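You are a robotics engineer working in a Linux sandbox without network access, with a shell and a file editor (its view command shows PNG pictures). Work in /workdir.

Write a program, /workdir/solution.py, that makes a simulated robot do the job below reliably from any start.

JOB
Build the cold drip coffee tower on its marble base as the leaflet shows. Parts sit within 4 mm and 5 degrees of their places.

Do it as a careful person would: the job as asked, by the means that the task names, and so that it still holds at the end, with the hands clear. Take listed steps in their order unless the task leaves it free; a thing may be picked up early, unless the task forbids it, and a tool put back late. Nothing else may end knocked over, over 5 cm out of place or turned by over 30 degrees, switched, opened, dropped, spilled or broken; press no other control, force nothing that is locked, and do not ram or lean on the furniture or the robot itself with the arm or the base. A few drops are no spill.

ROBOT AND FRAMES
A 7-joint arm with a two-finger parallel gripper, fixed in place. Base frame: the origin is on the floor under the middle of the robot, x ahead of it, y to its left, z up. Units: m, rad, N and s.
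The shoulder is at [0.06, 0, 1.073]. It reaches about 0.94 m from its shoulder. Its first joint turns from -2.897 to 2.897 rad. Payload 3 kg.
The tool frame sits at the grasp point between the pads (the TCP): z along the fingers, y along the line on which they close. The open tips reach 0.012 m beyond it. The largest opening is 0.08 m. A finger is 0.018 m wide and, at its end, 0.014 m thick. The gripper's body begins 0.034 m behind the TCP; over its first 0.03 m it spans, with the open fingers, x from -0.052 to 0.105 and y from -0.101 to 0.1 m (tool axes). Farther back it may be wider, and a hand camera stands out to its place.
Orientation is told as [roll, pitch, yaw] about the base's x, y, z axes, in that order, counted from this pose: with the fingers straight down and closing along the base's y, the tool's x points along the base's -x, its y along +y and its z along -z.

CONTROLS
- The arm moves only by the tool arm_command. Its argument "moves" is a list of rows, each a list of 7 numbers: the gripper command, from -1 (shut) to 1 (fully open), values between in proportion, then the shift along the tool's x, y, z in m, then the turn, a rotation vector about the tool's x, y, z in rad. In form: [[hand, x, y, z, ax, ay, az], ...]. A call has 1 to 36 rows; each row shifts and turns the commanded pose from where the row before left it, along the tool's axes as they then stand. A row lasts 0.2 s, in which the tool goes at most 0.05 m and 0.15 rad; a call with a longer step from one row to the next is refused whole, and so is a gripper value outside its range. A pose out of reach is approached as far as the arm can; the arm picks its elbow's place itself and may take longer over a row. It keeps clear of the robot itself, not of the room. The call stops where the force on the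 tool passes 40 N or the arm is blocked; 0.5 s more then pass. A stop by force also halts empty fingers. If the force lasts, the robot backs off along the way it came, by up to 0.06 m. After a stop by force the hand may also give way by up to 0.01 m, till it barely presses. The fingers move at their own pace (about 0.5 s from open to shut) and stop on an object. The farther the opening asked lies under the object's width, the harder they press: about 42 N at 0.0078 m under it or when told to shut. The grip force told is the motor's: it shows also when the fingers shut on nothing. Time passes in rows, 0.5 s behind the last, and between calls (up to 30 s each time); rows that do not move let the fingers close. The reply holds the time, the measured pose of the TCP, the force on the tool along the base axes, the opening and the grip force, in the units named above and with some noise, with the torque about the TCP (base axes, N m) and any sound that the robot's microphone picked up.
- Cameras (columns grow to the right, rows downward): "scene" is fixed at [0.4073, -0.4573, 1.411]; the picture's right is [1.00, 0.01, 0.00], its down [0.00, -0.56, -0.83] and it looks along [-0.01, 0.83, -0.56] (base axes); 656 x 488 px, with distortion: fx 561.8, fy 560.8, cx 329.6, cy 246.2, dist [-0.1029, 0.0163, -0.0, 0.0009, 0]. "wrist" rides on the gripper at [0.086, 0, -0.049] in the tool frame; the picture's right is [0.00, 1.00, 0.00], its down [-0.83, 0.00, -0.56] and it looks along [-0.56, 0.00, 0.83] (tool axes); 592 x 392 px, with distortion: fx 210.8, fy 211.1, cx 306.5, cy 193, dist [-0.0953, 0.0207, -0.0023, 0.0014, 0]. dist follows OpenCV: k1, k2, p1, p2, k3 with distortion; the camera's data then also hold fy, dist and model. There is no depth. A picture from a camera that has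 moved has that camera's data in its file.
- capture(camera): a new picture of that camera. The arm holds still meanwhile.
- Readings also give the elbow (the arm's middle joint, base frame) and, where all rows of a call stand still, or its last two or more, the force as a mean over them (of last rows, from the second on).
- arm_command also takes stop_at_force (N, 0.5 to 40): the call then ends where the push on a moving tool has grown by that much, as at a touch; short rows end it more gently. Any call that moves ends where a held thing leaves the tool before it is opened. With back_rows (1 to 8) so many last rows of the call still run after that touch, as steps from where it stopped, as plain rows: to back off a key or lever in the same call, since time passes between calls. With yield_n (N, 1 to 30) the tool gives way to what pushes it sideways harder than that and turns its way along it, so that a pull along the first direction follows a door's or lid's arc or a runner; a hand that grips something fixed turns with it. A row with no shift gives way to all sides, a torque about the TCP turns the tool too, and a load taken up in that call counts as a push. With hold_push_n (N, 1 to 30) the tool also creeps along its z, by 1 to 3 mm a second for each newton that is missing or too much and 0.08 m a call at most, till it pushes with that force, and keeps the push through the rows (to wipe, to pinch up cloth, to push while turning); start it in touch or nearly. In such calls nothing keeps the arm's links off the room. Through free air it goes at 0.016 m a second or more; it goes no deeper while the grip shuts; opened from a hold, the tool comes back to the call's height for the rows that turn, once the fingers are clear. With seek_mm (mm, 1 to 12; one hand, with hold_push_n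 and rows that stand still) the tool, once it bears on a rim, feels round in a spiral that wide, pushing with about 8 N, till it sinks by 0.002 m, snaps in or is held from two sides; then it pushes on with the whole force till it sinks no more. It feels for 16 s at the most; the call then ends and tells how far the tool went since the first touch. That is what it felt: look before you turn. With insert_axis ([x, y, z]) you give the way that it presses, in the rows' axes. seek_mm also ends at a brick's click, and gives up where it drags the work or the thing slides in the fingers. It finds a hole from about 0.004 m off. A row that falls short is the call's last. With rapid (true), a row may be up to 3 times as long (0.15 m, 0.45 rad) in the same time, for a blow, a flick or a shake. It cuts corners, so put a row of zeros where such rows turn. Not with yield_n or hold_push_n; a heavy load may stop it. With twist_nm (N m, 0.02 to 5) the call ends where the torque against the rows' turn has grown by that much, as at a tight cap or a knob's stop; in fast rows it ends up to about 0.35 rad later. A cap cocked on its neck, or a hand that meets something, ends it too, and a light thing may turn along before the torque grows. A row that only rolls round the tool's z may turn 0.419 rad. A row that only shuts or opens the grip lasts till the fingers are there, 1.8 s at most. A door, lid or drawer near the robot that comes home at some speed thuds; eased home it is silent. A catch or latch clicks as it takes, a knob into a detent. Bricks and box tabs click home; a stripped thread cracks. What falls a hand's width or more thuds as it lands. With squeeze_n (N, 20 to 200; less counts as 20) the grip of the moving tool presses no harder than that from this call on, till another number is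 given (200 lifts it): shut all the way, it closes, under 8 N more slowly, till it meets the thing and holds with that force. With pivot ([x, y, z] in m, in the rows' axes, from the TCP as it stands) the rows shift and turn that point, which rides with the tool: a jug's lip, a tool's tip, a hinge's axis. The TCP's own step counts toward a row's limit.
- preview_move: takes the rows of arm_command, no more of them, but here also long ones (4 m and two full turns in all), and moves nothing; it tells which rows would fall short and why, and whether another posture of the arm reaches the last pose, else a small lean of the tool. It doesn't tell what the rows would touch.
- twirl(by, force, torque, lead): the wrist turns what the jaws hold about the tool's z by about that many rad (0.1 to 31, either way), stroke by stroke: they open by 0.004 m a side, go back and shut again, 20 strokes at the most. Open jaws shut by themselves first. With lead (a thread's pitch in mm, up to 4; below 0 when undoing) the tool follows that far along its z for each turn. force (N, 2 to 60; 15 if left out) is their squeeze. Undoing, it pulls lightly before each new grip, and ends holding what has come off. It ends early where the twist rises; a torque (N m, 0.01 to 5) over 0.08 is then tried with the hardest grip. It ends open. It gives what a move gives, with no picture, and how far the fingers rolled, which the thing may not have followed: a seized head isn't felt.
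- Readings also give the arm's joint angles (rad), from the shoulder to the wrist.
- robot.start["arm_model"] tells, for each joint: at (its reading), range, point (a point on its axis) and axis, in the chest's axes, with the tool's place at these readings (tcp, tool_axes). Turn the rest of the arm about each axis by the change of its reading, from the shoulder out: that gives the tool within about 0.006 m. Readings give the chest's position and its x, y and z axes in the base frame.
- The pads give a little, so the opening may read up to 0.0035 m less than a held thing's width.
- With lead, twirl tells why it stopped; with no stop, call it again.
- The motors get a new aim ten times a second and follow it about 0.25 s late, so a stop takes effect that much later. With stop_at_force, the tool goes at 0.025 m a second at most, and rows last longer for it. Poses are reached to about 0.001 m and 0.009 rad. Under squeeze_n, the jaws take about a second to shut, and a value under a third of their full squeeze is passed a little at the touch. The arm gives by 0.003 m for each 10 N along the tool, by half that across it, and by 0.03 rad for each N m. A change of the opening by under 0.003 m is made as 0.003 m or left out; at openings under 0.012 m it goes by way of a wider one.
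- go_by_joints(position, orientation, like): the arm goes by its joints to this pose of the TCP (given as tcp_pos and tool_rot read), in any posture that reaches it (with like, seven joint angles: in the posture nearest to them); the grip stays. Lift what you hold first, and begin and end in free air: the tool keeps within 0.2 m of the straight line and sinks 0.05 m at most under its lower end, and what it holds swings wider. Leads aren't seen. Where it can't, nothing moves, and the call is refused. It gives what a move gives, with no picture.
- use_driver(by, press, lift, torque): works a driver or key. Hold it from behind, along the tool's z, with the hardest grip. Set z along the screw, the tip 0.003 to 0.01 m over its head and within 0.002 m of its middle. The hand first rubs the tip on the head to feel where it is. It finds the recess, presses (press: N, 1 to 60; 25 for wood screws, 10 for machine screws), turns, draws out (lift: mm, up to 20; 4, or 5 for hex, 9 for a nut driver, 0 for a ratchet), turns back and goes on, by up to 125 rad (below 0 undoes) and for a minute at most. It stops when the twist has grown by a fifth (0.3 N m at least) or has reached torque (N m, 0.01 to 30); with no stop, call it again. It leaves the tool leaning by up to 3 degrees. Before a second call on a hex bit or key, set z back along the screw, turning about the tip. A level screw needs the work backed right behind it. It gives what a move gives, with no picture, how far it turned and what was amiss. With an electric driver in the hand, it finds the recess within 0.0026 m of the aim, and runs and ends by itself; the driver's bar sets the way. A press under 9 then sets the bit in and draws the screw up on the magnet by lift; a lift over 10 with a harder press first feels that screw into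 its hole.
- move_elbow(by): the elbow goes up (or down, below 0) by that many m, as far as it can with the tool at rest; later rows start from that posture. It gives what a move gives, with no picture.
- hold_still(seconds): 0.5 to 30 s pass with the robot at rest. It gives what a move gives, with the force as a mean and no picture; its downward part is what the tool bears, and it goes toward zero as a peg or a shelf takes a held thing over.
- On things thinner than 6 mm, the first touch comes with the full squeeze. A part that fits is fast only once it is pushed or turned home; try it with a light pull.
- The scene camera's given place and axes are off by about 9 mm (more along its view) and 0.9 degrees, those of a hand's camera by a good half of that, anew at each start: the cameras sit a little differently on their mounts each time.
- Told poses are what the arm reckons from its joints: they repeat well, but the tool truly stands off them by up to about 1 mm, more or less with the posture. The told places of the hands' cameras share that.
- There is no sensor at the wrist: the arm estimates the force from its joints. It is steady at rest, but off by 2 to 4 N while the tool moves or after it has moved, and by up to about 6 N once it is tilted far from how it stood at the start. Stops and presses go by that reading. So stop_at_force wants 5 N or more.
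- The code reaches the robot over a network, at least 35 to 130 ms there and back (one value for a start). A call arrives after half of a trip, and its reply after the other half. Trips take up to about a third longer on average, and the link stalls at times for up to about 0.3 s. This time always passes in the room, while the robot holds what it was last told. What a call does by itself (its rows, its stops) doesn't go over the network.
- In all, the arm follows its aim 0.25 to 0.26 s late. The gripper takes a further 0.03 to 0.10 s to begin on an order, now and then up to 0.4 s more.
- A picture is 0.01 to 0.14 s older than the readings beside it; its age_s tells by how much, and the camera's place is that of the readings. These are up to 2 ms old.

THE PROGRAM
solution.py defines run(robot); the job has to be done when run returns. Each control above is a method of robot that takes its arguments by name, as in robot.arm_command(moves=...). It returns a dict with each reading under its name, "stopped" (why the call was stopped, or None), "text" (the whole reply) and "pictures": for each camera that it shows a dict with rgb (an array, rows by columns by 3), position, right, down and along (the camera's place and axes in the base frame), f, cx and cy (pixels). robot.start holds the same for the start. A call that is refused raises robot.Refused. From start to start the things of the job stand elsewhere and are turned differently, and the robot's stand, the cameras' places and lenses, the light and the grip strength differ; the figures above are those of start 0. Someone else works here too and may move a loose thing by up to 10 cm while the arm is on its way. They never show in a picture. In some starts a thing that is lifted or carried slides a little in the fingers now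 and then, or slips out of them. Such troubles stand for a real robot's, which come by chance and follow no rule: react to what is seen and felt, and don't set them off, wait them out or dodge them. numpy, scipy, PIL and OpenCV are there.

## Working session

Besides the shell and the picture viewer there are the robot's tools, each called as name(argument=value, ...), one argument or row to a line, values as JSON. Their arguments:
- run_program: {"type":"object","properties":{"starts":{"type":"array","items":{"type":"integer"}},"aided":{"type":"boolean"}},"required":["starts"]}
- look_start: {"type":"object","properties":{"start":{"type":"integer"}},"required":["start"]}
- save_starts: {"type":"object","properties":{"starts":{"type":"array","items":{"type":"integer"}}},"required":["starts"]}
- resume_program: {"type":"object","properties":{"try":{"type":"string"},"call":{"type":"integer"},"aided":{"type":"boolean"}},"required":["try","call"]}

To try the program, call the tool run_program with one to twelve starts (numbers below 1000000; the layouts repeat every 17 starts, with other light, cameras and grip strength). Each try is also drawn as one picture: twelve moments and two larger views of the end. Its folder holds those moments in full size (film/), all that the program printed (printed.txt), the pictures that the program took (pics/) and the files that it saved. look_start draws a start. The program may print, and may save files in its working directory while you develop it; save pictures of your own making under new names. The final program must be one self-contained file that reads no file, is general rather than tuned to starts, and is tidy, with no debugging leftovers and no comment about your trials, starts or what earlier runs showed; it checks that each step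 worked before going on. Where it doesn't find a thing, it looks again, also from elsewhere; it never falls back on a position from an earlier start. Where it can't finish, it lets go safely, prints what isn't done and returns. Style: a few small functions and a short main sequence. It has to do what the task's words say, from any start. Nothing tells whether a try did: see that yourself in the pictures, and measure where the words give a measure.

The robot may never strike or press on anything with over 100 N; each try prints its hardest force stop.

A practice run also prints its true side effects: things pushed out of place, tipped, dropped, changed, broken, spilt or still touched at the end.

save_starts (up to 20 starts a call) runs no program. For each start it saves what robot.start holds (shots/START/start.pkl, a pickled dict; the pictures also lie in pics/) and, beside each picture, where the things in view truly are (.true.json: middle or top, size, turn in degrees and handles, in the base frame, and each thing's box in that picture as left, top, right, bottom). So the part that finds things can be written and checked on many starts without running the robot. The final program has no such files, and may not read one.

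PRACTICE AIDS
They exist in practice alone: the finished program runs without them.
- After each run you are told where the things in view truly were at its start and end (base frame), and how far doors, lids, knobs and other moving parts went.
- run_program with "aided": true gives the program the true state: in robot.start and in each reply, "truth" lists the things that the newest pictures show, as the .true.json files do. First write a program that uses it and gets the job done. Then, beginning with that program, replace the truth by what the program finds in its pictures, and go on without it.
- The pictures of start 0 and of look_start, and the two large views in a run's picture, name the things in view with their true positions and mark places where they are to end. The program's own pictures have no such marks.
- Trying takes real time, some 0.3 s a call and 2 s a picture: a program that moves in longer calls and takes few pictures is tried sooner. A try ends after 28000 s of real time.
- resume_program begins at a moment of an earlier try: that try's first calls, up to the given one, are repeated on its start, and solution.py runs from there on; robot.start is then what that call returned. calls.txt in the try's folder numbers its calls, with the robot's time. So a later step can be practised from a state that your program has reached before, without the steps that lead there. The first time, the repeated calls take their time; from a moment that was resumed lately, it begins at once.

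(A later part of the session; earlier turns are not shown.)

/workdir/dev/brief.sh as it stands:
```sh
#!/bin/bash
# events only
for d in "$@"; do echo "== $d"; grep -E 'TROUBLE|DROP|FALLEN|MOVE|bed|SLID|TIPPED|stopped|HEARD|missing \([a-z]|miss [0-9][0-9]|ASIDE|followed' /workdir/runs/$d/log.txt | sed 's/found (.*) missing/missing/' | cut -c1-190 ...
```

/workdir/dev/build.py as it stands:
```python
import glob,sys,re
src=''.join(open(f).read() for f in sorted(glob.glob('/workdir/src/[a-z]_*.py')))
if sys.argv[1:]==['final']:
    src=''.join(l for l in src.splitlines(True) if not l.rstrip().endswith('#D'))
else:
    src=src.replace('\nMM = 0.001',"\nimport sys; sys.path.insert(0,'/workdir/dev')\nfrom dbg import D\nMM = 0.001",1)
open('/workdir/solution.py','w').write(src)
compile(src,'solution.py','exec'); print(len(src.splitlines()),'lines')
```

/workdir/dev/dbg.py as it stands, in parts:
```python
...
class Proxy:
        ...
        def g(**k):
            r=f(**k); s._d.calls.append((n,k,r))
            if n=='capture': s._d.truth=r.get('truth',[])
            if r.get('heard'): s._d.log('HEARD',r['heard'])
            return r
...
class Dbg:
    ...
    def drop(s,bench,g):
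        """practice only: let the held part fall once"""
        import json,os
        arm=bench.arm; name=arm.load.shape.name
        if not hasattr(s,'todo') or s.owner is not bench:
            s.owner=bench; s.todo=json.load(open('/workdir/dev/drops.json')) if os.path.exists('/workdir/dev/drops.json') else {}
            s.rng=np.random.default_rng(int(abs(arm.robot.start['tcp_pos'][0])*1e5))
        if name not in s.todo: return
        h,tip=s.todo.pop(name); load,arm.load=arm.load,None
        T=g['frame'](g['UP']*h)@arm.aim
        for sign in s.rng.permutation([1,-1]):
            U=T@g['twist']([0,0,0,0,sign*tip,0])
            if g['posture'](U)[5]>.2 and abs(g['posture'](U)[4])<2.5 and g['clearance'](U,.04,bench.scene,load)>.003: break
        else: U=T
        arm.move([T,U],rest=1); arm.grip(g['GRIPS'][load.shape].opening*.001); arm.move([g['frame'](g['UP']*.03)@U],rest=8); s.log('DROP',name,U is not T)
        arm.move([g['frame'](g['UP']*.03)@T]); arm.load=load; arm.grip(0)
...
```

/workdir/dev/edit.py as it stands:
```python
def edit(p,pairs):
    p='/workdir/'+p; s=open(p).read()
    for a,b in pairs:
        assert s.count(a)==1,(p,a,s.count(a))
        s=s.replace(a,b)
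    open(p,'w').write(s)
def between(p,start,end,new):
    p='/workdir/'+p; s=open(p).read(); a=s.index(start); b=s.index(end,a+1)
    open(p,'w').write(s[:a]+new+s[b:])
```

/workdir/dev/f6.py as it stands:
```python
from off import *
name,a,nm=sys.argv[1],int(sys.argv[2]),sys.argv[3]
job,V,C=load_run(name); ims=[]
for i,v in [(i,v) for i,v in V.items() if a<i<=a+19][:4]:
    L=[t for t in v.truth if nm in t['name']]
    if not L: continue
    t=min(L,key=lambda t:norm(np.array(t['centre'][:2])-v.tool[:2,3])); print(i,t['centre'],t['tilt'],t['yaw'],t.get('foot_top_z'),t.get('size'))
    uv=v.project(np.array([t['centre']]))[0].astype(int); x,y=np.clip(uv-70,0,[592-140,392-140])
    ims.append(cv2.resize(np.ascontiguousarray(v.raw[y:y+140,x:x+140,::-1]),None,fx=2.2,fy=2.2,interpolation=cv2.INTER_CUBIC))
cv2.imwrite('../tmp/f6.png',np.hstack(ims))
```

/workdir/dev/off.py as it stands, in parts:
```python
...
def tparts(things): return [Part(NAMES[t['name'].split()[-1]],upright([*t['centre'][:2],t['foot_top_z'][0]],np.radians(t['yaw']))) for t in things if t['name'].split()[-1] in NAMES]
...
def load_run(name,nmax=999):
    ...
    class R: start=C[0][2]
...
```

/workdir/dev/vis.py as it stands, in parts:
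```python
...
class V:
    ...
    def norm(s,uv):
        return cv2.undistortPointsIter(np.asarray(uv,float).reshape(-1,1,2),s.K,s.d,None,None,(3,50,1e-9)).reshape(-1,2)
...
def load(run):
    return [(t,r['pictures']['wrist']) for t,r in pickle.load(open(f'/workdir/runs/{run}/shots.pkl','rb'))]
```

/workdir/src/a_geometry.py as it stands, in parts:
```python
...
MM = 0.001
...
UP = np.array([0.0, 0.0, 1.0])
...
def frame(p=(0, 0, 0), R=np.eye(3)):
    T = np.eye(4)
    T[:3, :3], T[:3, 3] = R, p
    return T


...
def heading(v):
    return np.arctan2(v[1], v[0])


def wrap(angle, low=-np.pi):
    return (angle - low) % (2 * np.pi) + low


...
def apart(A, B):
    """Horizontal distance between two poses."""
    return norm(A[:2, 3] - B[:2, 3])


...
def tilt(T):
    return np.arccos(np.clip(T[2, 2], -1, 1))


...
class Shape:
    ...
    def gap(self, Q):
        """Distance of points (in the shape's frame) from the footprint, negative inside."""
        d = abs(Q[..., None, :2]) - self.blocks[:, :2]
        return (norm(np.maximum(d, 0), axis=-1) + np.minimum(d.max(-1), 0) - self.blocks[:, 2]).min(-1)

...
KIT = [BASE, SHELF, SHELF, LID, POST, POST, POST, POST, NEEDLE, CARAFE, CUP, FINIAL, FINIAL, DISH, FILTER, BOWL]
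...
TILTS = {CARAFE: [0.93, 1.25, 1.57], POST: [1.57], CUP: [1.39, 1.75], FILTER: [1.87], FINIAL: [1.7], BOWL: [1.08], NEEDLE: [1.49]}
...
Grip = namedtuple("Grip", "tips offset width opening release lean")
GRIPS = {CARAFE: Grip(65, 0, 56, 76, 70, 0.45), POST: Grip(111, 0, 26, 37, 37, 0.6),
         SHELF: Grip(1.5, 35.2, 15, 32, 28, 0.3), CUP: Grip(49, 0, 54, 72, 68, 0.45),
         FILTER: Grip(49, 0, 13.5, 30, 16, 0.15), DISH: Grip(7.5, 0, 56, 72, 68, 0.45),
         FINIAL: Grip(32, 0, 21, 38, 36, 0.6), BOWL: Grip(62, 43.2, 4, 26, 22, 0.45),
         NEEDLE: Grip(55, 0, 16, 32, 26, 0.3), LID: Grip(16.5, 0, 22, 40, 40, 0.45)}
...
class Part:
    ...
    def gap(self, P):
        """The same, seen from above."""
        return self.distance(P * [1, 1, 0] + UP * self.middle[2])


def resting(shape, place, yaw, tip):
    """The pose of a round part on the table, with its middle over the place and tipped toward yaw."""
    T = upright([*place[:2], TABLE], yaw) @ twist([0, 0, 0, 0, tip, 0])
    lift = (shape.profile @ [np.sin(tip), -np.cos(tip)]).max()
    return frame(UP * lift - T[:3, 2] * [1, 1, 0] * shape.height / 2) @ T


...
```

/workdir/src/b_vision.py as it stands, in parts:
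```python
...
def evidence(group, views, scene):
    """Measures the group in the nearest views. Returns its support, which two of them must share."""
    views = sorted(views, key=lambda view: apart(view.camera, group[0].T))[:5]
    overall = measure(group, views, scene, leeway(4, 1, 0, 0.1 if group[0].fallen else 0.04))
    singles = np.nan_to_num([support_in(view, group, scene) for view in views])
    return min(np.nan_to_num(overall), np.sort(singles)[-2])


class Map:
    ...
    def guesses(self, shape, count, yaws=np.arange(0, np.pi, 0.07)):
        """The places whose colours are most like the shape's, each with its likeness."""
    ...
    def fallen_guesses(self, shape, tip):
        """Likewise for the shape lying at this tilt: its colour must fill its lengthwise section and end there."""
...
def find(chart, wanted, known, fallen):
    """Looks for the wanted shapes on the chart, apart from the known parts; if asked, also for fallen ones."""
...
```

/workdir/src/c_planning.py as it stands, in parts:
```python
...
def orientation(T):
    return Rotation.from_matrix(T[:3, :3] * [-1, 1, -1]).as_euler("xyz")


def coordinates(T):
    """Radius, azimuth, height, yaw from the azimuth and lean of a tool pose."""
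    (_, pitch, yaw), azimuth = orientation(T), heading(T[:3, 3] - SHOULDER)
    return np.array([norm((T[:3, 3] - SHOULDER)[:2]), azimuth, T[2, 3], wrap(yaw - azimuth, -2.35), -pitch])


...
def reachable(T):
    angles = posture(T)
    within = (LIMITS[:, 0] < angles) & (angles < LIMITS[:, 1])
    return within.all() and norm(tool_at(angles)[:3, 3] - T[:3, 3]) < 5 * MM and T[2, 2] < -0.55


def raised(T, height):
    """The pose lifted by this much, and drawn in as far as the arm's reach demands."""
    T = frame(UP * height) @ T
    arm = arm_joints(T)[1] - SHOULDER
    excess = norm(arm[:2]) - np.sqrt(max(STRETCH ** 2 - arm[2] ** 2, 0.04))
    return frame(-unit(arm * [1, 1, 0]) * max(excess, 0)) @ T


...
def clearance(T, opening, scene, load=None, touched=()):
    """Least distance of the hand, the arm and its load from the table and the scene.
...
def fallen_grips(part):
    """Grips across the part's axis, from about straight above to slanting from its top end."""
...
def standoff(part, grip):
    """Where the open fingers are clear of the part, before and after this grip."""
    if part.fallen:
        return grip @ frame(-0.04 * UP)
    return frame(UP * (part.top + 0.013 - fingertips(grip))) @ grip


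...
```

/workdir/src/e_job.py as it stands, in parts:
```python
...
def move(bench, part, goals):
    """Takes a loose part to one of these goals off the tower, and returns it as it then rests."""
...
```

View /workdir/runs/029_start140/film.png

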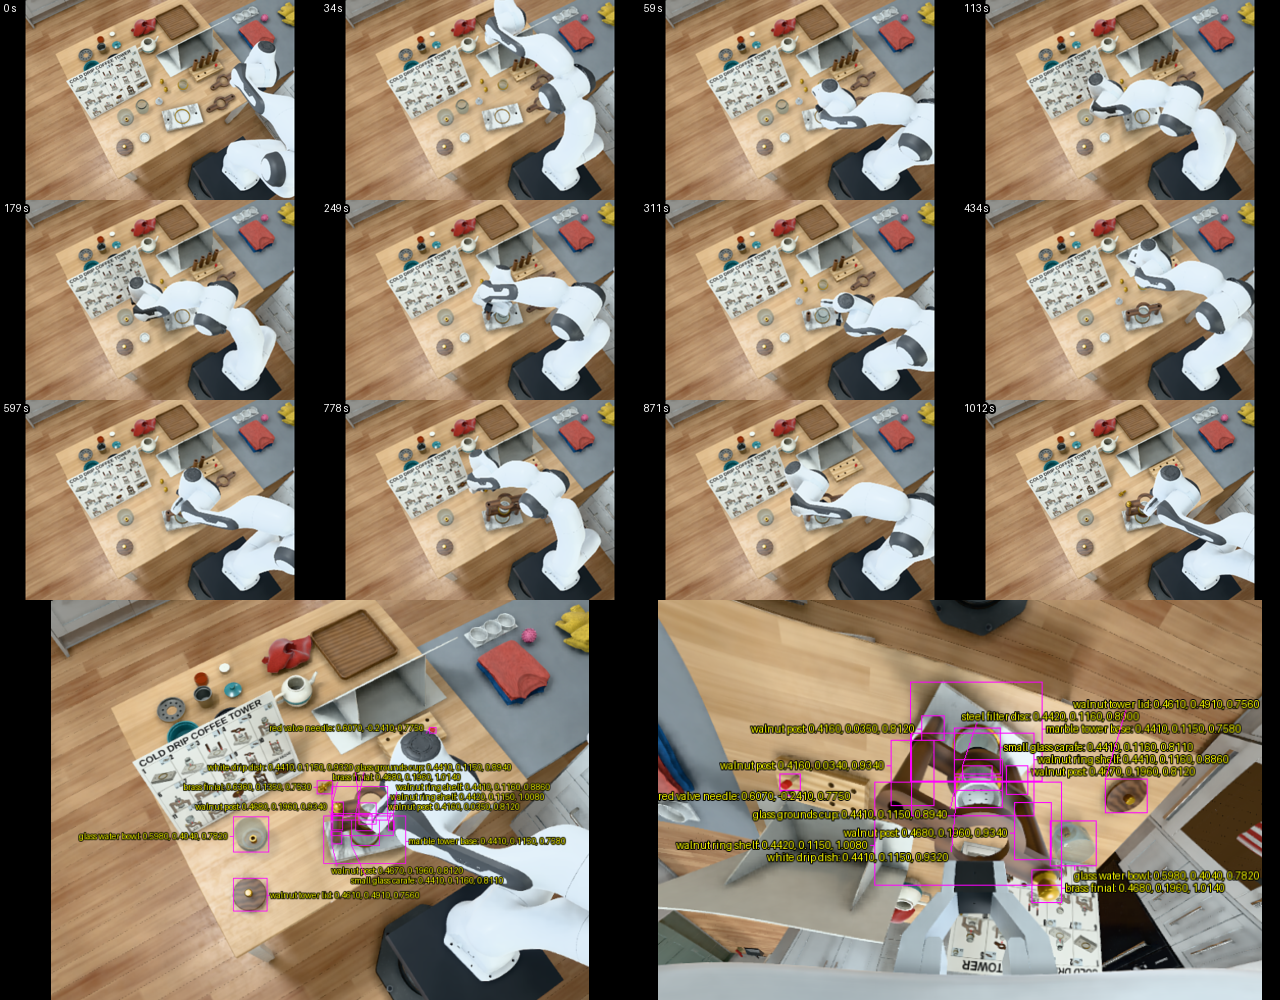

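```bash
cd /workdir && awk '$1>=582 && $1<=636' runs/029_start138/log.txt | cut -c1-150 | grep -v "^59[5-9]\|^60"; cd dev; python3 - <<'E'
import pickle
C=pickle.load(open('../runs/029_start138/calls.pkl','rb'))
for i in (633,634,635): print(i,C[i][0],{k:v for k,v in C[i][1].items() if k!='moves'},C[i][1].get('moves')[:1],'\n   ',C[i][2]['text'][:700])
E
```

```text
584  seen 0.429 <-0.3 0.3 -0.3>
586  seen 0.467 <-0.2 -0.0 0.1>
587     . [0.07 0.31 0.23] [0.00 0.00] [0.60 2.20 0.60] z=0.8213
588     . [0.17 0.41 0.43] [-0.06 -0.25] [1.50 2.20 0.20] z=0.8213
589     . [0.27 -0.19 -0.27] [-0.19 -0.58] [0.80 2.50 -0.70] z=0.8213
590     . [-0.93 -0.79 0.03] [-0.19 -0.58] [1.10 0.40 0.50] z=0.8158
591     . [-0.73 -0.69 -0.37] [-0.19 -0.58] [0.60 1.30 0.90] z=0.8103
592     . [-0.33 -0.69 0.03] [-0.19 -0.58] [1.30 0.40 1.20] z=0.8048
593     . [-0.13 -0.69 -0.27] [-0.19 -0.58] [0.70 1.10 0.20] z=0.7993
594     . [-0.03 -0.29 -0.27] [-0.19 -0.58] [0.70 1.40 0.90] z=0.7938
618 found ((finial <-0.1 -0.2 -1.9>)) missing ()
618 rooms ((fin 16) (fin 15) (bow 15) (nee 20) (lid 30))
618 STEP 11 finial 20.9 [1.24 0.45]
622  seen 0.385 <-0.1 0.9 -1.7>
624  seen 0.327 <-0.1 0.7 -1.1>
625     . [-0.50 0.35 -0.30] [0.00 0.00] [3.00 2.30 1.50] z=0.8206
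626     . [0.00 -0.85 0.40] [0.40 -0.28] [1.90 2.00 1.50] z=0.8206
627     . [0.20 0.15 -0.20] [0.40 0.40] [3.10 1.20 1.10] z=0.8206
628     . [0.10 0.45 -0.20] [0.40 0.40] [1.10 0.60 0.30] z=0.8151
629     . [0.30 0.45 -0.20] [0.40 0.40] [2.90 1.50 1.50] z=0.8096
630     . [0.40 0.25 -0.10] [0.40 0.40] [1.60 0.80 1.90] z=0.8041
631     . [0.00 0.25 -0.70] [0.40 0.40] [3.00 1.30 0.70] z=0.7986
632     . [0.20 0.05 -0.10] [0.40 0.40] [0.80 0.80 1.60] z=0.7931
633     . [0.30 0.25 -0.60] [0.40 0.40] [2.00 0.90 1.60] z=0.7876
634 stopped in row 2: the force on the tool passed its limit at 40 N (the readings are from af [3.10 1.70 0.10] [0.60 -0.10 0.79]
634  width 0.0212 [3.10 1.70 0.10]
635  placing 40 [0.12 0.45]
633 arm_command {'squeeze_n': 45, 'stop_at_force': 8} [[-0.050000000000000044, 0.0023923104376116777, 0.0, 0.004952459062939729, 3.0834426541553954e-17, 3.582284185081042e-17, -8.115585553803677e-17]] 
    clock: 857.7
tcp_pos: [0.6032, -0.1041, 0.787]
tool_rot: [-0.002, -0.449, 1.024]
contact_force: [2.0, 0.9, 1.6]
ft_torque: [-0.17, 0.28, 0.21]
gripper_width: 0.038
grip_force: 0.0
joint angles: [-0.332, 0.522, 0.106, 2.185, 0.934, 0.471, -2.119]
elbow: [0.2789, -0.0659, 1.3061]
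joints allow a turn about the tool's z of: [4.363, -2.967]
chest position: [-0.0001, -0.0001, 1.073]
chest axes: [[1.0, 0.0, 0.0], [0.0, 1.0, 0.0], [0.0, 0.0, 1.0]]
634 arm_command {'squeeze_n': 45} [[-1.0, 0.0, 0.0, 0.0, 0.0, 0.0, 0.0]] 
    clock: 858.7
tcp_pos: [0.6027, -0.1047, 0.7884]
tool_rot: [-0.002, -0.449, 1.024]
contact_force: [3.1, 1.7, 0.1]
mean force: [1.1, 0.99, 4.49]
ft_torque: [-0.17, 0.37, 0.18]
gripper_width: 0.0212
grip_force: 38.4
joint angles: [-0.333, 0.518, 0.106, 2.189, 0.932, 0.473, -2.117]
elbow: [0.2778, -0.0661, 1.307]
joints allow a turn about the tool's z of: [4.363, -2.967]
chest position: [-0.0001, -0.0001, 1.073]
chest axes: [[1.0, 0.0, 0.0], [0.0, 1.0, 0.0], [0.0, 0.0, 1.0]]
stops so far: 1, the hardest at 40 N
stopped in row 2: the force on the tool passed its limit at 40 N (the readings are from after the stop); the commanded pose is now the measured one
635 arm_command {'squeeze_n': 45, 'stop_at_force': 16} [[-1.0, -0.01519227043866711, -6.30616711901899e-05, -0.03153079355398514, -2.098485775005979e-18, 2.4119586719468848e-17, -4.1420230453092995e-17]] 
    clock: 860.8
tcp_pos: [0.6026, -0.105, 0.8232]
tool_rot: [-0.002, -0.449, 1.024]
contact_force: [1.3, 1.4, -1.5]
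ft_torque: [-0.24, 0.12, -0.3]
gripper_width: 0.0212
grip_force: 37.9
joint angles: [-0.319, 0.431, 0.082, 2.218, 0.876, 0.52, -2.047]
elbow: [0.2579, -0.058, 1.3259]
joints allow a turn about the tool's z of: [4.189, -2.967]
chest position: [-0.0001, -0.0001, 1.073]
chest axes: [[1.0, 0.0, 0.0], [0.0, 1.0, 0.0], [0.0, 0.0, 1.0]]
stops so far: 1, the hardest at 40 N
```

```bash
cd /workdir/dev && python3 - <<'E'
from edit import *
edit('src/a_geometry.py',[("FINIAL: Grip(32,","FINIAL: Grip(34,")])
E
cat > f7.py <<'E'
from off import *
job,V,C=load_run(sys.argv[1]); a=int(sys.argv[2]); shape={s.name:s for s in KIT}[sys.argv[3]]
vs=[v for i,v in V.items() if i<=a][-4:]
tr={}
for i,v in V.items():
    if i<=a:
        for t in v.truth: tr[t['name'],tuple(np.round(t['centre'],2))]=(i,t)
things=[t for i,t in tr.values() if i>a-60 or 'block' in t['name']]
known=tparts([t for t in things if t['tilt']<10])
chart=job.chart(vs); q=find(chart,[shape],[k for k in known if k.shape in KIT],True)[0]
r,az=coordinates(q.T)[:2]; print('r',r,'head',wrap(heading(q.T[:,2])-az),np.degrees(tilt(q.T)),[k.shape.name for k in known])
o=GRIPS[shape].opening*MM; R=[]
for T in fallen_grips(q):
    ok=[reachable(P) for P in (T,frame(UP*.04)@T,raised(T,1.1-T[2,3]),standoff(q,T))]
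    room,who=min((clearance(T,o,[k]),k.shape.name) for k in known)
    R.append((all(ok),round(room*1000),who,np.round(orientation(T)[0],2),np.round(coordinates(T)[3:],2).tolist(),''.join('ny'[int(b)] for b in ok)))
for x in sorted(R,key=lambda x:(-x[0],-x[1]))[:6]+sorted(R,key=lambda x:-x[1])[:6]: print(*x)
E
OMP_NUM_THREADS=1 timeout 300 python3 f7.py 029_start140 603 finial
```

```text
r 0.588931584830894 head 1.4825643870608616 97.40282517223994 ['base', 'finial', 'finial', 'bowl', 'needle', 'lid', 'carafe', 'post', 'post', 'shelf', 'cup', 'filter', 'dish', 'post', 'post', 'shelf', 'shelf', 'shelf']
True -48 shelf 0.0 [1.41, -0.6] yyyy
True -55 shelf 0.0 [1.41, -0.7] yyyy
True -57 shelf 0.0 [1.41, -0.5] yyyy
True -58 shelf 0.0 [1.41, -0.9] yyyy
True -60 shelf -0.0 [1.41, 0.3] yyyy
True -60 shelf 0.0 [-1.73, -0.3] yyyy
False -35 bowl 0.61 [1.94, -1.13] nnnn
False -40 shelf -0.51 [0.98, -1.05] nnnn
False -42 shelf 0.0 [1.41, -1.1] nnnn
False -43 bowl -0.61 [0.87, -1.13] nnnn
False -45 shelf 0.51 [1.83, -1.05] nnnn
False -45 bowl 0.77 [2.1, -1.21] nnnn
```

```bash
cd /workdir/dev && python3 - <<'E'
from edit import *
between('dev/dbg.py',"        T=g['frame'](g['UP']*h)@arm.aim","        arm.move([T,U],rest=1)","""        U=T=g['frame'](g['UP']*h)@arm.aim; signs=s.rng.permutation([1,-1])
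        for more,sign in [(m,k) for m in np.arange(0,.1,.01) for k in signs]:
            A=g['raised'](arm.aim,h+more); B=A@g['twist']([0,0,0,0,sign*tip,0]); q=g['posture'](B)
            if q[5]>.2 and abs(q[4])<2.5 and q[3]>.7 and min(g['clearance'](A@g['twist']([0,0,0,0,sign*tip*f,0]),.06,bench.scene,load) for f in (.3,.6,1))>.003: T,U=A,B; break
""")
edit('dev/brief.sh',[("| sed 's/found (.*) missing/missing/'","| sed -E 's/found \\(.{80,}\\) missing/missing/'")])
E
echo '{"carafe":[0.0,1.25],"cup":[0.0,1.25],"finial":[0.0,0.6],"needle":[0.03,1.0],"filter":[0.0,1.25]}' > drops.json; cd ..; python3 dev/build.py
```

```text
1386 lines
```

run_program(
  starts=[141,142,144,145],
  aided=true,
)

```text
start 141: the program ran to its end; ended at 1112 s after 784 calls; force stops 0; side effects: none; picture: runs/030_start141/film.png
truly, at the start (base frame, m): marble tower base middle [0.608, 0.167, 0.758], turned -93.0 degrees; walnut post middle [0.707, -0.005, 0.81], turned -90.0 degrees; walnut post middle [0.707, -0.055, 0.81], turned -90.0 degrees; walnut post middle [0.707, -0.105, 0.81], turned -90.0 degrees; walnut post middle [0.707, -0.155, 0.81], turned -90.0 degrees; walnut ring shelf middle [0.56, -0.12, 0.746], turned -87.0 degrees; brass finial middle [0.452, 0.111, 0.766], turned -63.0 degrees; walnut ring shelf middle [0.443, -0.046, 0.746], turned -90.0 degrees; brass finial middle [0.779, 0.195, 0.766], turned -32.0 degrees; small glass carafe middle [0.587, 0.344, 0.781], turned -97.0 degrees; glass grounds cup middle [0.451, 0.387, 0.776], turned 18.0 degrees; steel filter disc middle [0.466, 0.178, 0.768], turned -169.0 degrees; white drip dish middle [0.472, 0.264, 0.749], turned 133.0 degrees; glass water bowl middle [0.598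, 0.538, 0.782], turned -86.0 degrees; red valve needle middle [0.653, -0.13, 0.775], turned -90.0 degrees; walnut tower lid middle [0.45, 0.541, 0.756], turned -86.0 degrees
truly, at the end (base frame, m): marble tower base middle [0.608, 0.167, 0.758], turned -93.0 degrees; walnut post middle [0.603, 0.082, 0.934], turned -75.0 degrees; walnut post middle [0.612, 0.252, 0.934], turned -136.0 degrees; walnut post middle [0.603, 0.082, 0.812], turned -88.0 degrees; walnut post middle [0.612, 0.252, 0.812], turned -153.0 degrees; walnut ring shelf middle [0.608, 0.167, 1.008], turned -93.0 degrees; brass finial middle [0.613, 0.252, 1.014], turned -63.0 degrees; walnut ring shelf middle [0.608, 0.167, 0.886], turned -93.0 degrees; brass finial middle [0.745, 0.195, 0.753], turned -99.0 degrees; small glass carafe middle [0.607, 0.167, 0.811], turned -142.0 degrees; glass grounds cup middle [0.607, 0.167, 0.894], turned -28.0 degrees; steel filter disc middle [0.607, 0.166, 0.89], turned 161.0 degrees; white drip dish middle [0.608, 0.167, 0.932], turned 119.0 degrees; glass water bowl middle [0.598, 0.538, 0.782], turned -86.0 degrees; red valve needle middle [0.653, -0.13, 0.775], turned -90.0 degrees; walnut tower lid middle [0.45, 0.541, 0.756], turned -86.0 degrees
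Not done, because no finial was found within reach: finial, bowl, needle, lid

start 142: the program ran to its end; ended at 795 s after 537 calls; force stops 0; side effects: dt filter on the floor; picture: runs/030_start142/film.png
truly, at the start (base frame, m): marble tower base middle [0.643, 0.193, 0.758], turned 89.0 degrees; walnut post middle [0.756, -0.037, 0.81], turned -87.0 degrees; walnut post middle [0.759, -0.087, 0.81], turned -87.0 degrees; walnut post middle [0.761, -0.137, 0.81], turned -87.0 degrees; walnut post middle [0.764, -0.187, 0.81], turned -87.0 degrees; walnut ring shelf middle [0.613, -0.126, 0.746], turned -92.0 degrees; brass finial middle [0.485, -0.187, 0.766], turned -105.0 degrees; walnut ring shelf middle [0.513, -0.03, 0.746], turned -92.0 degrees; brass finial middle [0.473, 0.11, 0.766], turned 65.0 degrees; small glass carafe middle [0.698, 0.401, 0.781], turned -96.0 degrees; glass grounds cup middle [0.528, 0.425, 0.776], turned 128.0 degrees; steel filter disc middle [0.5, 0.283, 0.768], turned 19.0 degrees; white drip dish middle [0.499, 0.53, 0.749], turned -148.0 degrees; glass water bowl middle [0.735, 0.521, 0.782], turned -90.0 degrees; red valve needle middle [0.709, -0.165, 0.775], turned -87.0 degrees; walnut tower lid middle [0.609, 0.586, 0.756], turned 174.0 degrees
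truly, at the end (base frame, m): marble tower base middle [0.643, 0.193, 0.758], turned 89.0 degrees; walnut post middle [0.644, 0.278, 0.812], turned -42.0 degrees; walnut post middle [0.642, 0.108, 0.812], turned -14.0 degrees; walnut post middle [0.761, -0.137, 0.81], turned -87.0 degrees; walnut post middle [0.764, -0.187, 0.81], turned -87.0 degrees; walnut ring shelf middle [0.643, 0.193, 0.886], turned -91.0 degrees; brass finial middle [0.485, -0.187, 0.766], turned -105.0 degrees; walnut ring shelf middle [0.513, -0.03, 0.746], turned -92.0 degrees; brass finial middle [0.473, 0.11, 0.766], turned 65.0 degrees; small glass carafe middle [0.643, 0.193, 0.811], turned -96.0 degrees; glass grounds cup middle [0.643, 0.193, 0.894], turned 126.0 degrees; white drip dish middle [0.499, 0.53, 0.749], turned -148.0 degrees; glass water bowl middle [0.735, 0.521, 0.782], turned -90.0 degrees; red valve needle middle [0.709, -0.165, 0.775], turned -87.0 degrees; walnut tower lid middle [0.609, 0.586, 0.756], turned 174.0 degrees
Not done, because the filter is out of the hand's reach: filter, dish, post, post, shelf, finial, finial, bowl, needle, lid

start 144: the program ran to its end; ended at 1399 s after 994 calls; force stops 0; side effects: none; picture: runs/030_start144/film.png
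truly, at the start (base frame, m): marble tower base middle [0.369, 0.577, 0.758], turned 45.0 degrees; walnut post middle [0.61, 0.461, 0.81], turned -45.0 degrees; walnut post middle [0.645, 0.426, 0.81], turned -45.0 degrees; walnut post middle [0.68, 0.39, 0.81], turned -45.0 degrees; walnut post middle [0.716, 0.355, 0.81], turned -45.0 degrees; walnut ring shelf middle [0.603, 0.19, 0.746], turned 156.0 degrees; brass finial middle [0.494, 0.456, 0.766], turned -57.0 degrees; walnut ring shelf middle [0.411, 0.337, 0.746], turned 105.0 degrees; brass finial middle [0.789, 0.284, 0.766], turned 151.0 degrees; small glass carafe middle [0.316, 0.708, 0.781], turned -44.0 degrees; glass grounds cup middle [0.227, 0.642, 0.776], turned -43.0 degrees; steel filter disc middle [0.245, 0.447, 0.768], turned 103.0 degrees; white drip dish middle [0.142, 0.566, 0.749], turned 137.0 degrees; glass water bowl middle [0.14, 0.725, 0.782], turned -49.0 degrees; red valve needle middle [0.66, 0.334, 0.775], turned -45.0 degrees; walnut tower lid middle [0.069, 0.635, 0.756], turned -47.0 degrees
truly, at the end (base frame, m): marble tower base middle [0.369, 0.577, 0.758], turned 45.0 degrees; walnut post middle [0.43, 0.637, 0.812], turned 60.0 degrees; walnut post middle [0.309, 0.518, 0.934], turned -14.0 degrees; walnut post middle [0.309, 0.517, 0.812], turned -44.0 degrees; walnut ring shelf middle [0.37, 0.577, 0.886], turned -135.0 degrees; brass finial middle [0.31, 0.518, 1.014], turned 171.0 degrees; walnut ring shelf middle [0.37, 0.578, 1.008], turned 45.0 degrees; brass finial middle [0.43, 0.637, 1.014], turned -176.0 degrees; small glass carafe middle [0.369, 0.577, 0.811], turned -26.0 degrees; glass grounds cup middle [0.37, 0.576, 0.894], turned 0.0 degrees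; glass water bowl middle [0.37, 0.578, 1.034], turned -64.0 degrees; red valve needle middle [0.37, 0.578, 1.031], turned -46.0 degrees; walnut tower lid middle [0.37, 0.578, 1.086], turned -78.0 degrees

start 145: the program ran to its end; ended at 707 s after 450 calls; force stops 0; side effects: none; picture: runs/030_start145/film.png
truly, at the start (base frame, m): marble tower base middle [0.391, 0.524, 0.758], turned 123.0 degrees; walnut post middle [0.587, 0.424, 0.81], turned -48.0 degrees; walnut post middle [0.621, 0.387, 0.81], turned -48.0 degrees; walnut post middle [0.655, 0.35, 0.81], turned -48.0 degrees; walnut post middle [0.688, 0.313, 0.81], turned -48.0 degrees; walnut ring shelf middle [0.572, 0.216, 0.746], turned -46.0 degrees; brass finial middle [0.473, 0.384, 0.766], turned -116.0 degrees; walnut ring shelf middle [0.413, 0.232, 0.746], turned -50.0 degrees; brass finial middle [0.341, 0.354, 0.766], turned -26.0 degrees; small glass carafe middle [0.284, 0.681, 0.781], turned -56.0 degrees; glass grounds cup middle [0.254, 0.376, 0.776], turned 15.0 degrees; steel filter disc middle [0.006, 0.583, 0.768], turned -25.0 degrees; white drip dish middle [0.183, 0.46, 0.749], turned -81.0 degrees; glass water bowl middle [0.188, 0.75, 0.782], turned 135.0 degrees; red valve needle middle [0.632, 0.295, 0.775], turned -48.0 degrees; walnut tower lid middle [0.15, 0.601, 0.756], turned 161.0 degrees
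truly, at the end (base frame, m): marble tower base middle [0.391, 0.524, 0.758], turned 123.0 degrees; walnut post middle [0.587, 0.424, 0.81], turned -48.0 degrees; walnut post middle [0.621, 0.387, 0.81], turned -48.0 degrees; walnut post middle [0.655, 0.35, 0.81], turned -48.0 degrees; walnut post middle [0.688, 0.313, 0.81], turned -48.0 degrees; walnut ring shelf middle [0.572, 0.216, 0.746], turned -46.0 degrees; brass finial middle [0.473, 0.384, 0.766], turned -116.0 degrees; walnut ring shelf middle [0.413, 0.232, 0.746], turned -50.0 degrees; brass finial middle [0.341, 0.354, 0.766], turned -26.0 degrees; small glass carafe middle [0.27, 0.743, 0.793], turned -54.0 degrees; glass grounds cup middle [0.254, 0.376, 0.776], turned 15.0 degrees; steel filter disc middle [0.006, 0.583, 0.768], turned -25.0 degrees; white drip dish middle [0.183, 0.46, 0.749], turned -81.0 degrees; glass water bowl middle [0.187, 0.75, 0.782], turned 134.0 degrees; red valve needle middle [0.632, 0.295, 0.775], turned -48.0 degrees; walnut tower lid middle [0.15, 0.601, 0.756], turned 161.0 degrees
Not done, because no carafe was found within reach: carafe, post, post, shelf, cup, filter, dish, post, post, shelf, finial, finial, bowl, needle, lid
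```

```bash
cd /workdir && dev/brief.sh 030_start141 030_start142 030_start144 030_start145 | cut -c1-130
```

```text
== 030_start141
64 STEP 0 finial MOVE 4.45 [-1.83 -0.00]
84 DROP finial False
86 TROUBLE the finial has slipped out of the fingers
102 found ((finial FALLEN <0.4 -0.3 0.5 T97>)) missing ()
126 DROP carafe False
128 TROUBLE the carafe has slipped out of the fingers
144 found () missing (carafe)
359 DROP cup False
361 TROUBLE the cup has slipped out of the fingers
446 DROP filter False
448 TROUBLE the filter has slipped out of the fingers
464 tower followed <-1.0 0.1 0.7 y0.1>
667  bed -1000 -1000
709  bed -1000 -1000
709 TROUBLE no finial was found within reach
725  bed -1000 -1000
725 TROUBLE no finial was found within reach
743  bed -1000 -1000
743 TROUBLE no finial was found within reach
761  bed -1000 -1000
761 TROUBLE no finial was found within reach
779  bed -1000 -1000
779 TROUBLE no finial was found within reach
== 030_start142
70 TROUBLE the carafe is not where it was
105 DROP carafe False
107 TROUBLE the carafe has slipped out of the fingers
303 DROP cup False
305 TROUBLE the cup has slipped out of the fingers
387 HEARD thud, thud
388 HEARD thud
388 DROP filter True
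390 TROUBLE the filter has slipped out of the fingers
406 found () missing (filter)
443 found () missing (filter)
480 found ((filter FALLEN <-662.4 -636.5 724.5>)) missing ()
480  bed -1000 -1000
480 STEP 0 filter MOVE -1000 False
480 TROUBLE the filter is out of the hand's reach
496  bed -1000 -1000
496 STEP 0 filter MOVE -1000 False
496 TROUBLE the filter is out of the hand's reach
514  bed -1000 -1000
514 STEP 0 filter MOVE -1000 False
514 TROUBLE the filter is out of the hand's reach
532  bed -1000 -1000
532 STEP 0 filter MOVE -1000 False
532 TROUBLE the filter is out of the hand's reach
== 030_start144
64 tower followed <1.5 -0.5 -0.7 y-0.2>
82 DROP carafe False
84 TROUBLE the carafe has slipped out of the fingers
100 found () missing (carafe)
305 TROUBLE the cup is not where it was
322 tower followed <1.2 -0.3 0.1 y-0.3>
348 DROP cup False
350 TROUBLE the cup has slipped out of the fingers
366 tower followed <1.1 -0.3 0.0 y-0.4>
433 DROP filter False
435 TROUBLE the filter has slipped out of the fingers
685 DROP finial True
687 TROUBLE the finial has slipped out of the fingers
703 found ((finial FALLEN <1.2 -0.9 -1.0 T97>)) missing ()
703  bed -1000 2.78
703 STEP 0 finial MOVE 2.78 [-0.06 0.20]
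897 DROP needle False
899 TROUBLE the needle has slipped out of the fingers
== 030_start145
64 tower followed <0.4 0.4 0.1 y-0.1>
82 DROP carafe True
84 TROUBLE the carafe has slipped out of the fingers
101 tower followed <0.6 0.9 -0.2 y-0.0>
101 found () missing (carafe)
138 found () missing (carafe)
175 tower followed <0.3 0.4 -0.2 y-0.2>
175 found () missing (carafe)
175 TROUBLE no carafe was found within reach
191 found () missing (carafe)
228 found () missing (carafe)
265 tower followed <0.4 0.4 0.2 y-0.1>
265 found () missing (carafe)
265 TROUBLE no carafe was found within reach
281 found () missing (carafe)
318 found () missing (carafe)
355 tower followed <0.1 0.2 0.4 y-0.1>
355 found () missing (carafe)
355 TROUBLE no carafe was found within reach
371 found () missing (carafe)
408 found () missing (carafe)
445 found () missing (carafe)
445 TROUBLE no carafe was found within reach
```

```bash
cd /workdir/dev && cat > f8.py <<'E'
from off import *
for name,a,nm in [x.split(':') for x in sys.argv[1:]]:
    job,V,C=load_run(name); a=int(a); shape={s.name:s for s in KIT}[nm]
    vs=[v for i,v in V.items() if i<=a][-4:]
    things={(t['name'],tuple(np.round(t['centre'],2))):t for v in vs for t in v.truth}.values()
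    t=min([t for t in things if t['name'].split()[-1]==nm.replace('filter','disc')],key=lambda t:norm(np.array(t['centre'][:2])-vs[0].tool[:2,3]))
    known=[k for k in tparts([u for u in things if u is not t and u['tilt']<10]) if k.shape in KIT]
    chart=job.chart(vs); print(name,t['centre'],t['tilt'],[round(apart(v.tool,frame(t['centre']))*1000) for v in vs],[round(v.tool[2,3],2) for v in vs])
    G=chart.guesses(shape,6)+sorted([g for tip in TILTS.get(shape,[]) for g in chart.fallen_guesses(shape,tip) if all(k.gap(g[1].middle)>shape.blocks[0,2]/2 for k in known)],key=lambda g:-g[0])[:150]
    R=[]
    for i,(l,p) in enumerate(G):
        d=norm((p.middle-t['centre'])[:2])
        if d<.03: s=evidence([p],vs,known); R.append('#%d l%.2f d%d t%d y%d -> s%.2f d%.1f y%d'%(i,l,d*1000,np.degrees(tilt(p.T)),0,s,norm(p.middle-t['centre'])*1000,np.degrees(heading(p.T[:,2]))))
    print('  ',*sorted(R,key=lambda r:r.split('-> ')[1],reverse=True)[:4],sep='\n   ')
    if t['tilt']>30:
        R=[]
        for yaw in np.arange(24)*np.pi/12:
            p=Part(shape,resting(shape,t['centre'],yaw,np.radians(t['tilt']))); s=evidence([p],vs,known); R.append((round(float(s),2),round(np.degrees(yaw)),round(float(norm(p.middle-t['centre']))*1000,1),round(np.degrees(heading(p.T[:,2])))))
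        print('   best possible',sorted(R)[::-1][:3])
E
OMP_NUM_THREADS=1 timeout 500 python3 f8.py 028_start135:103:carafe 030_start145:101:carafe 030_start141:144:carafe 030_start144:100:carafe 027_start132:100:carafe; python3 f6.py 030_start145 84 carafe >/dev/null; cp ../tmp/f6.png ../tmp/f6a.png; python3 f6.py 030_start141 128 carafe > /dev/null;  python3 -c "
import cv2,numpy as np
cv2.imwrite('../tmp/f6.png',np.vstack([cv2.imread('../tmp/f6a.png'),cv2.imread('../tmp/f6.png')]))"
```

```text
028_start135 [0.48, 0.317, 0.793] 53 [29, 29, 29, 29] [np.float64(0.96), np.float64(0.96), np.float64(0.96), np.float64(0.96)]
  
   #11 l0.74 d6 t53 y0 -> s0.45 d1.7 y40
   #14 l0.74 d11 t53 y0 -> s0.45 d1.7 y40
   #22 l0.69 d13 t53 y0 -> s0.45 d1.7 y40
   #13 l0.74 d5 t71 y0 -> s0.17 d6.4 y42
   best possible [(0.46, 60, 1.7, 40), (0.46, 45, 1.7, 40), (0.46, 30, 1.7, 40)]
030_start145 [0.27, 0.743, 0.793] 31 [63, 63, 63, 63] [np.float64(0.96), np.float64(0.96), np.float64(0.96), np.float64(0.96)]
  
   #1 l0.24 d17 t0 y0 -> s0.19 d19.8 y0
   #23 l0.45 d10 t53 y0 -> s0.16 d2.4 y-127
   #78 l0.36 d11 t53 y0 -> s0.16 d1.8 y-121
   #16 l0.46 d13 t89 y0 -> s0.15 d23.3 y14
   best possible [(0.43, 255, 0.9, -115), (0.42, 240, 0.9, -116), (0.31, 225, 2.9, -125)]
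030_start141 [0.587, 0.343, 0.781] 0 [1, 1, 1, 1] [np.float64(0.96), np.float64(0.96), np.float64(0.96), np.float64(0.96)]
  
   #38 l0.48 d7 t53 y0 -> s0.11 d23.2 y-80
   #64 l0.45 d1 t53 y0 -> s0.11 d18.1 y59
   #59 l0.46 d2 t89 y0 -> s0.10 d9.4 y-61
   #89 l0.41 d8 t89 y0 -> s0.10 d9.1 y2
030_start144 [0.317, 0.707, 0.781] 0 [1, 1, 1, 0] [np.float64(0.96), np.float64(0.96), np.float64(0.96), np.float64(0.96)]
  
   #96 l0.37 d5 t89 y0 -> s0.13 d8.1 y63
   #114 l0.35 d4 t89 y0 -> s0.13 d4.1 y75
   #53 l0.39 d8 t53 y0 -> s0.13 d22.2 y1
   #115 l0.35 d6 t53 y0 -> s0.13 d20.1 y-31
027_start132 [0.461, 0.602, 0.788] 72 [51, 51, 52, 52] [np.float64(0.96), np.float64(0.96), np.float64(0.96), np.float64(0.96)]
  
   #12 l0.78 d9 t71 y0 -> s0.30 d1.8 y-43
   #18 l0.74 d7 t71 y0 -> s0.30 d1.8 y-43
   #17 l0.74 d9 t71 y0 -> s0.29 d1.4 y-43
   #8 l0.80 d11 t53 y0 -> s0.14 d5.0 y-46
   best possible [(0.3, 315, 1.6, -44), (0.3, 300, 1.4, -44), (0.29, 330, 1.1, -44)]
```

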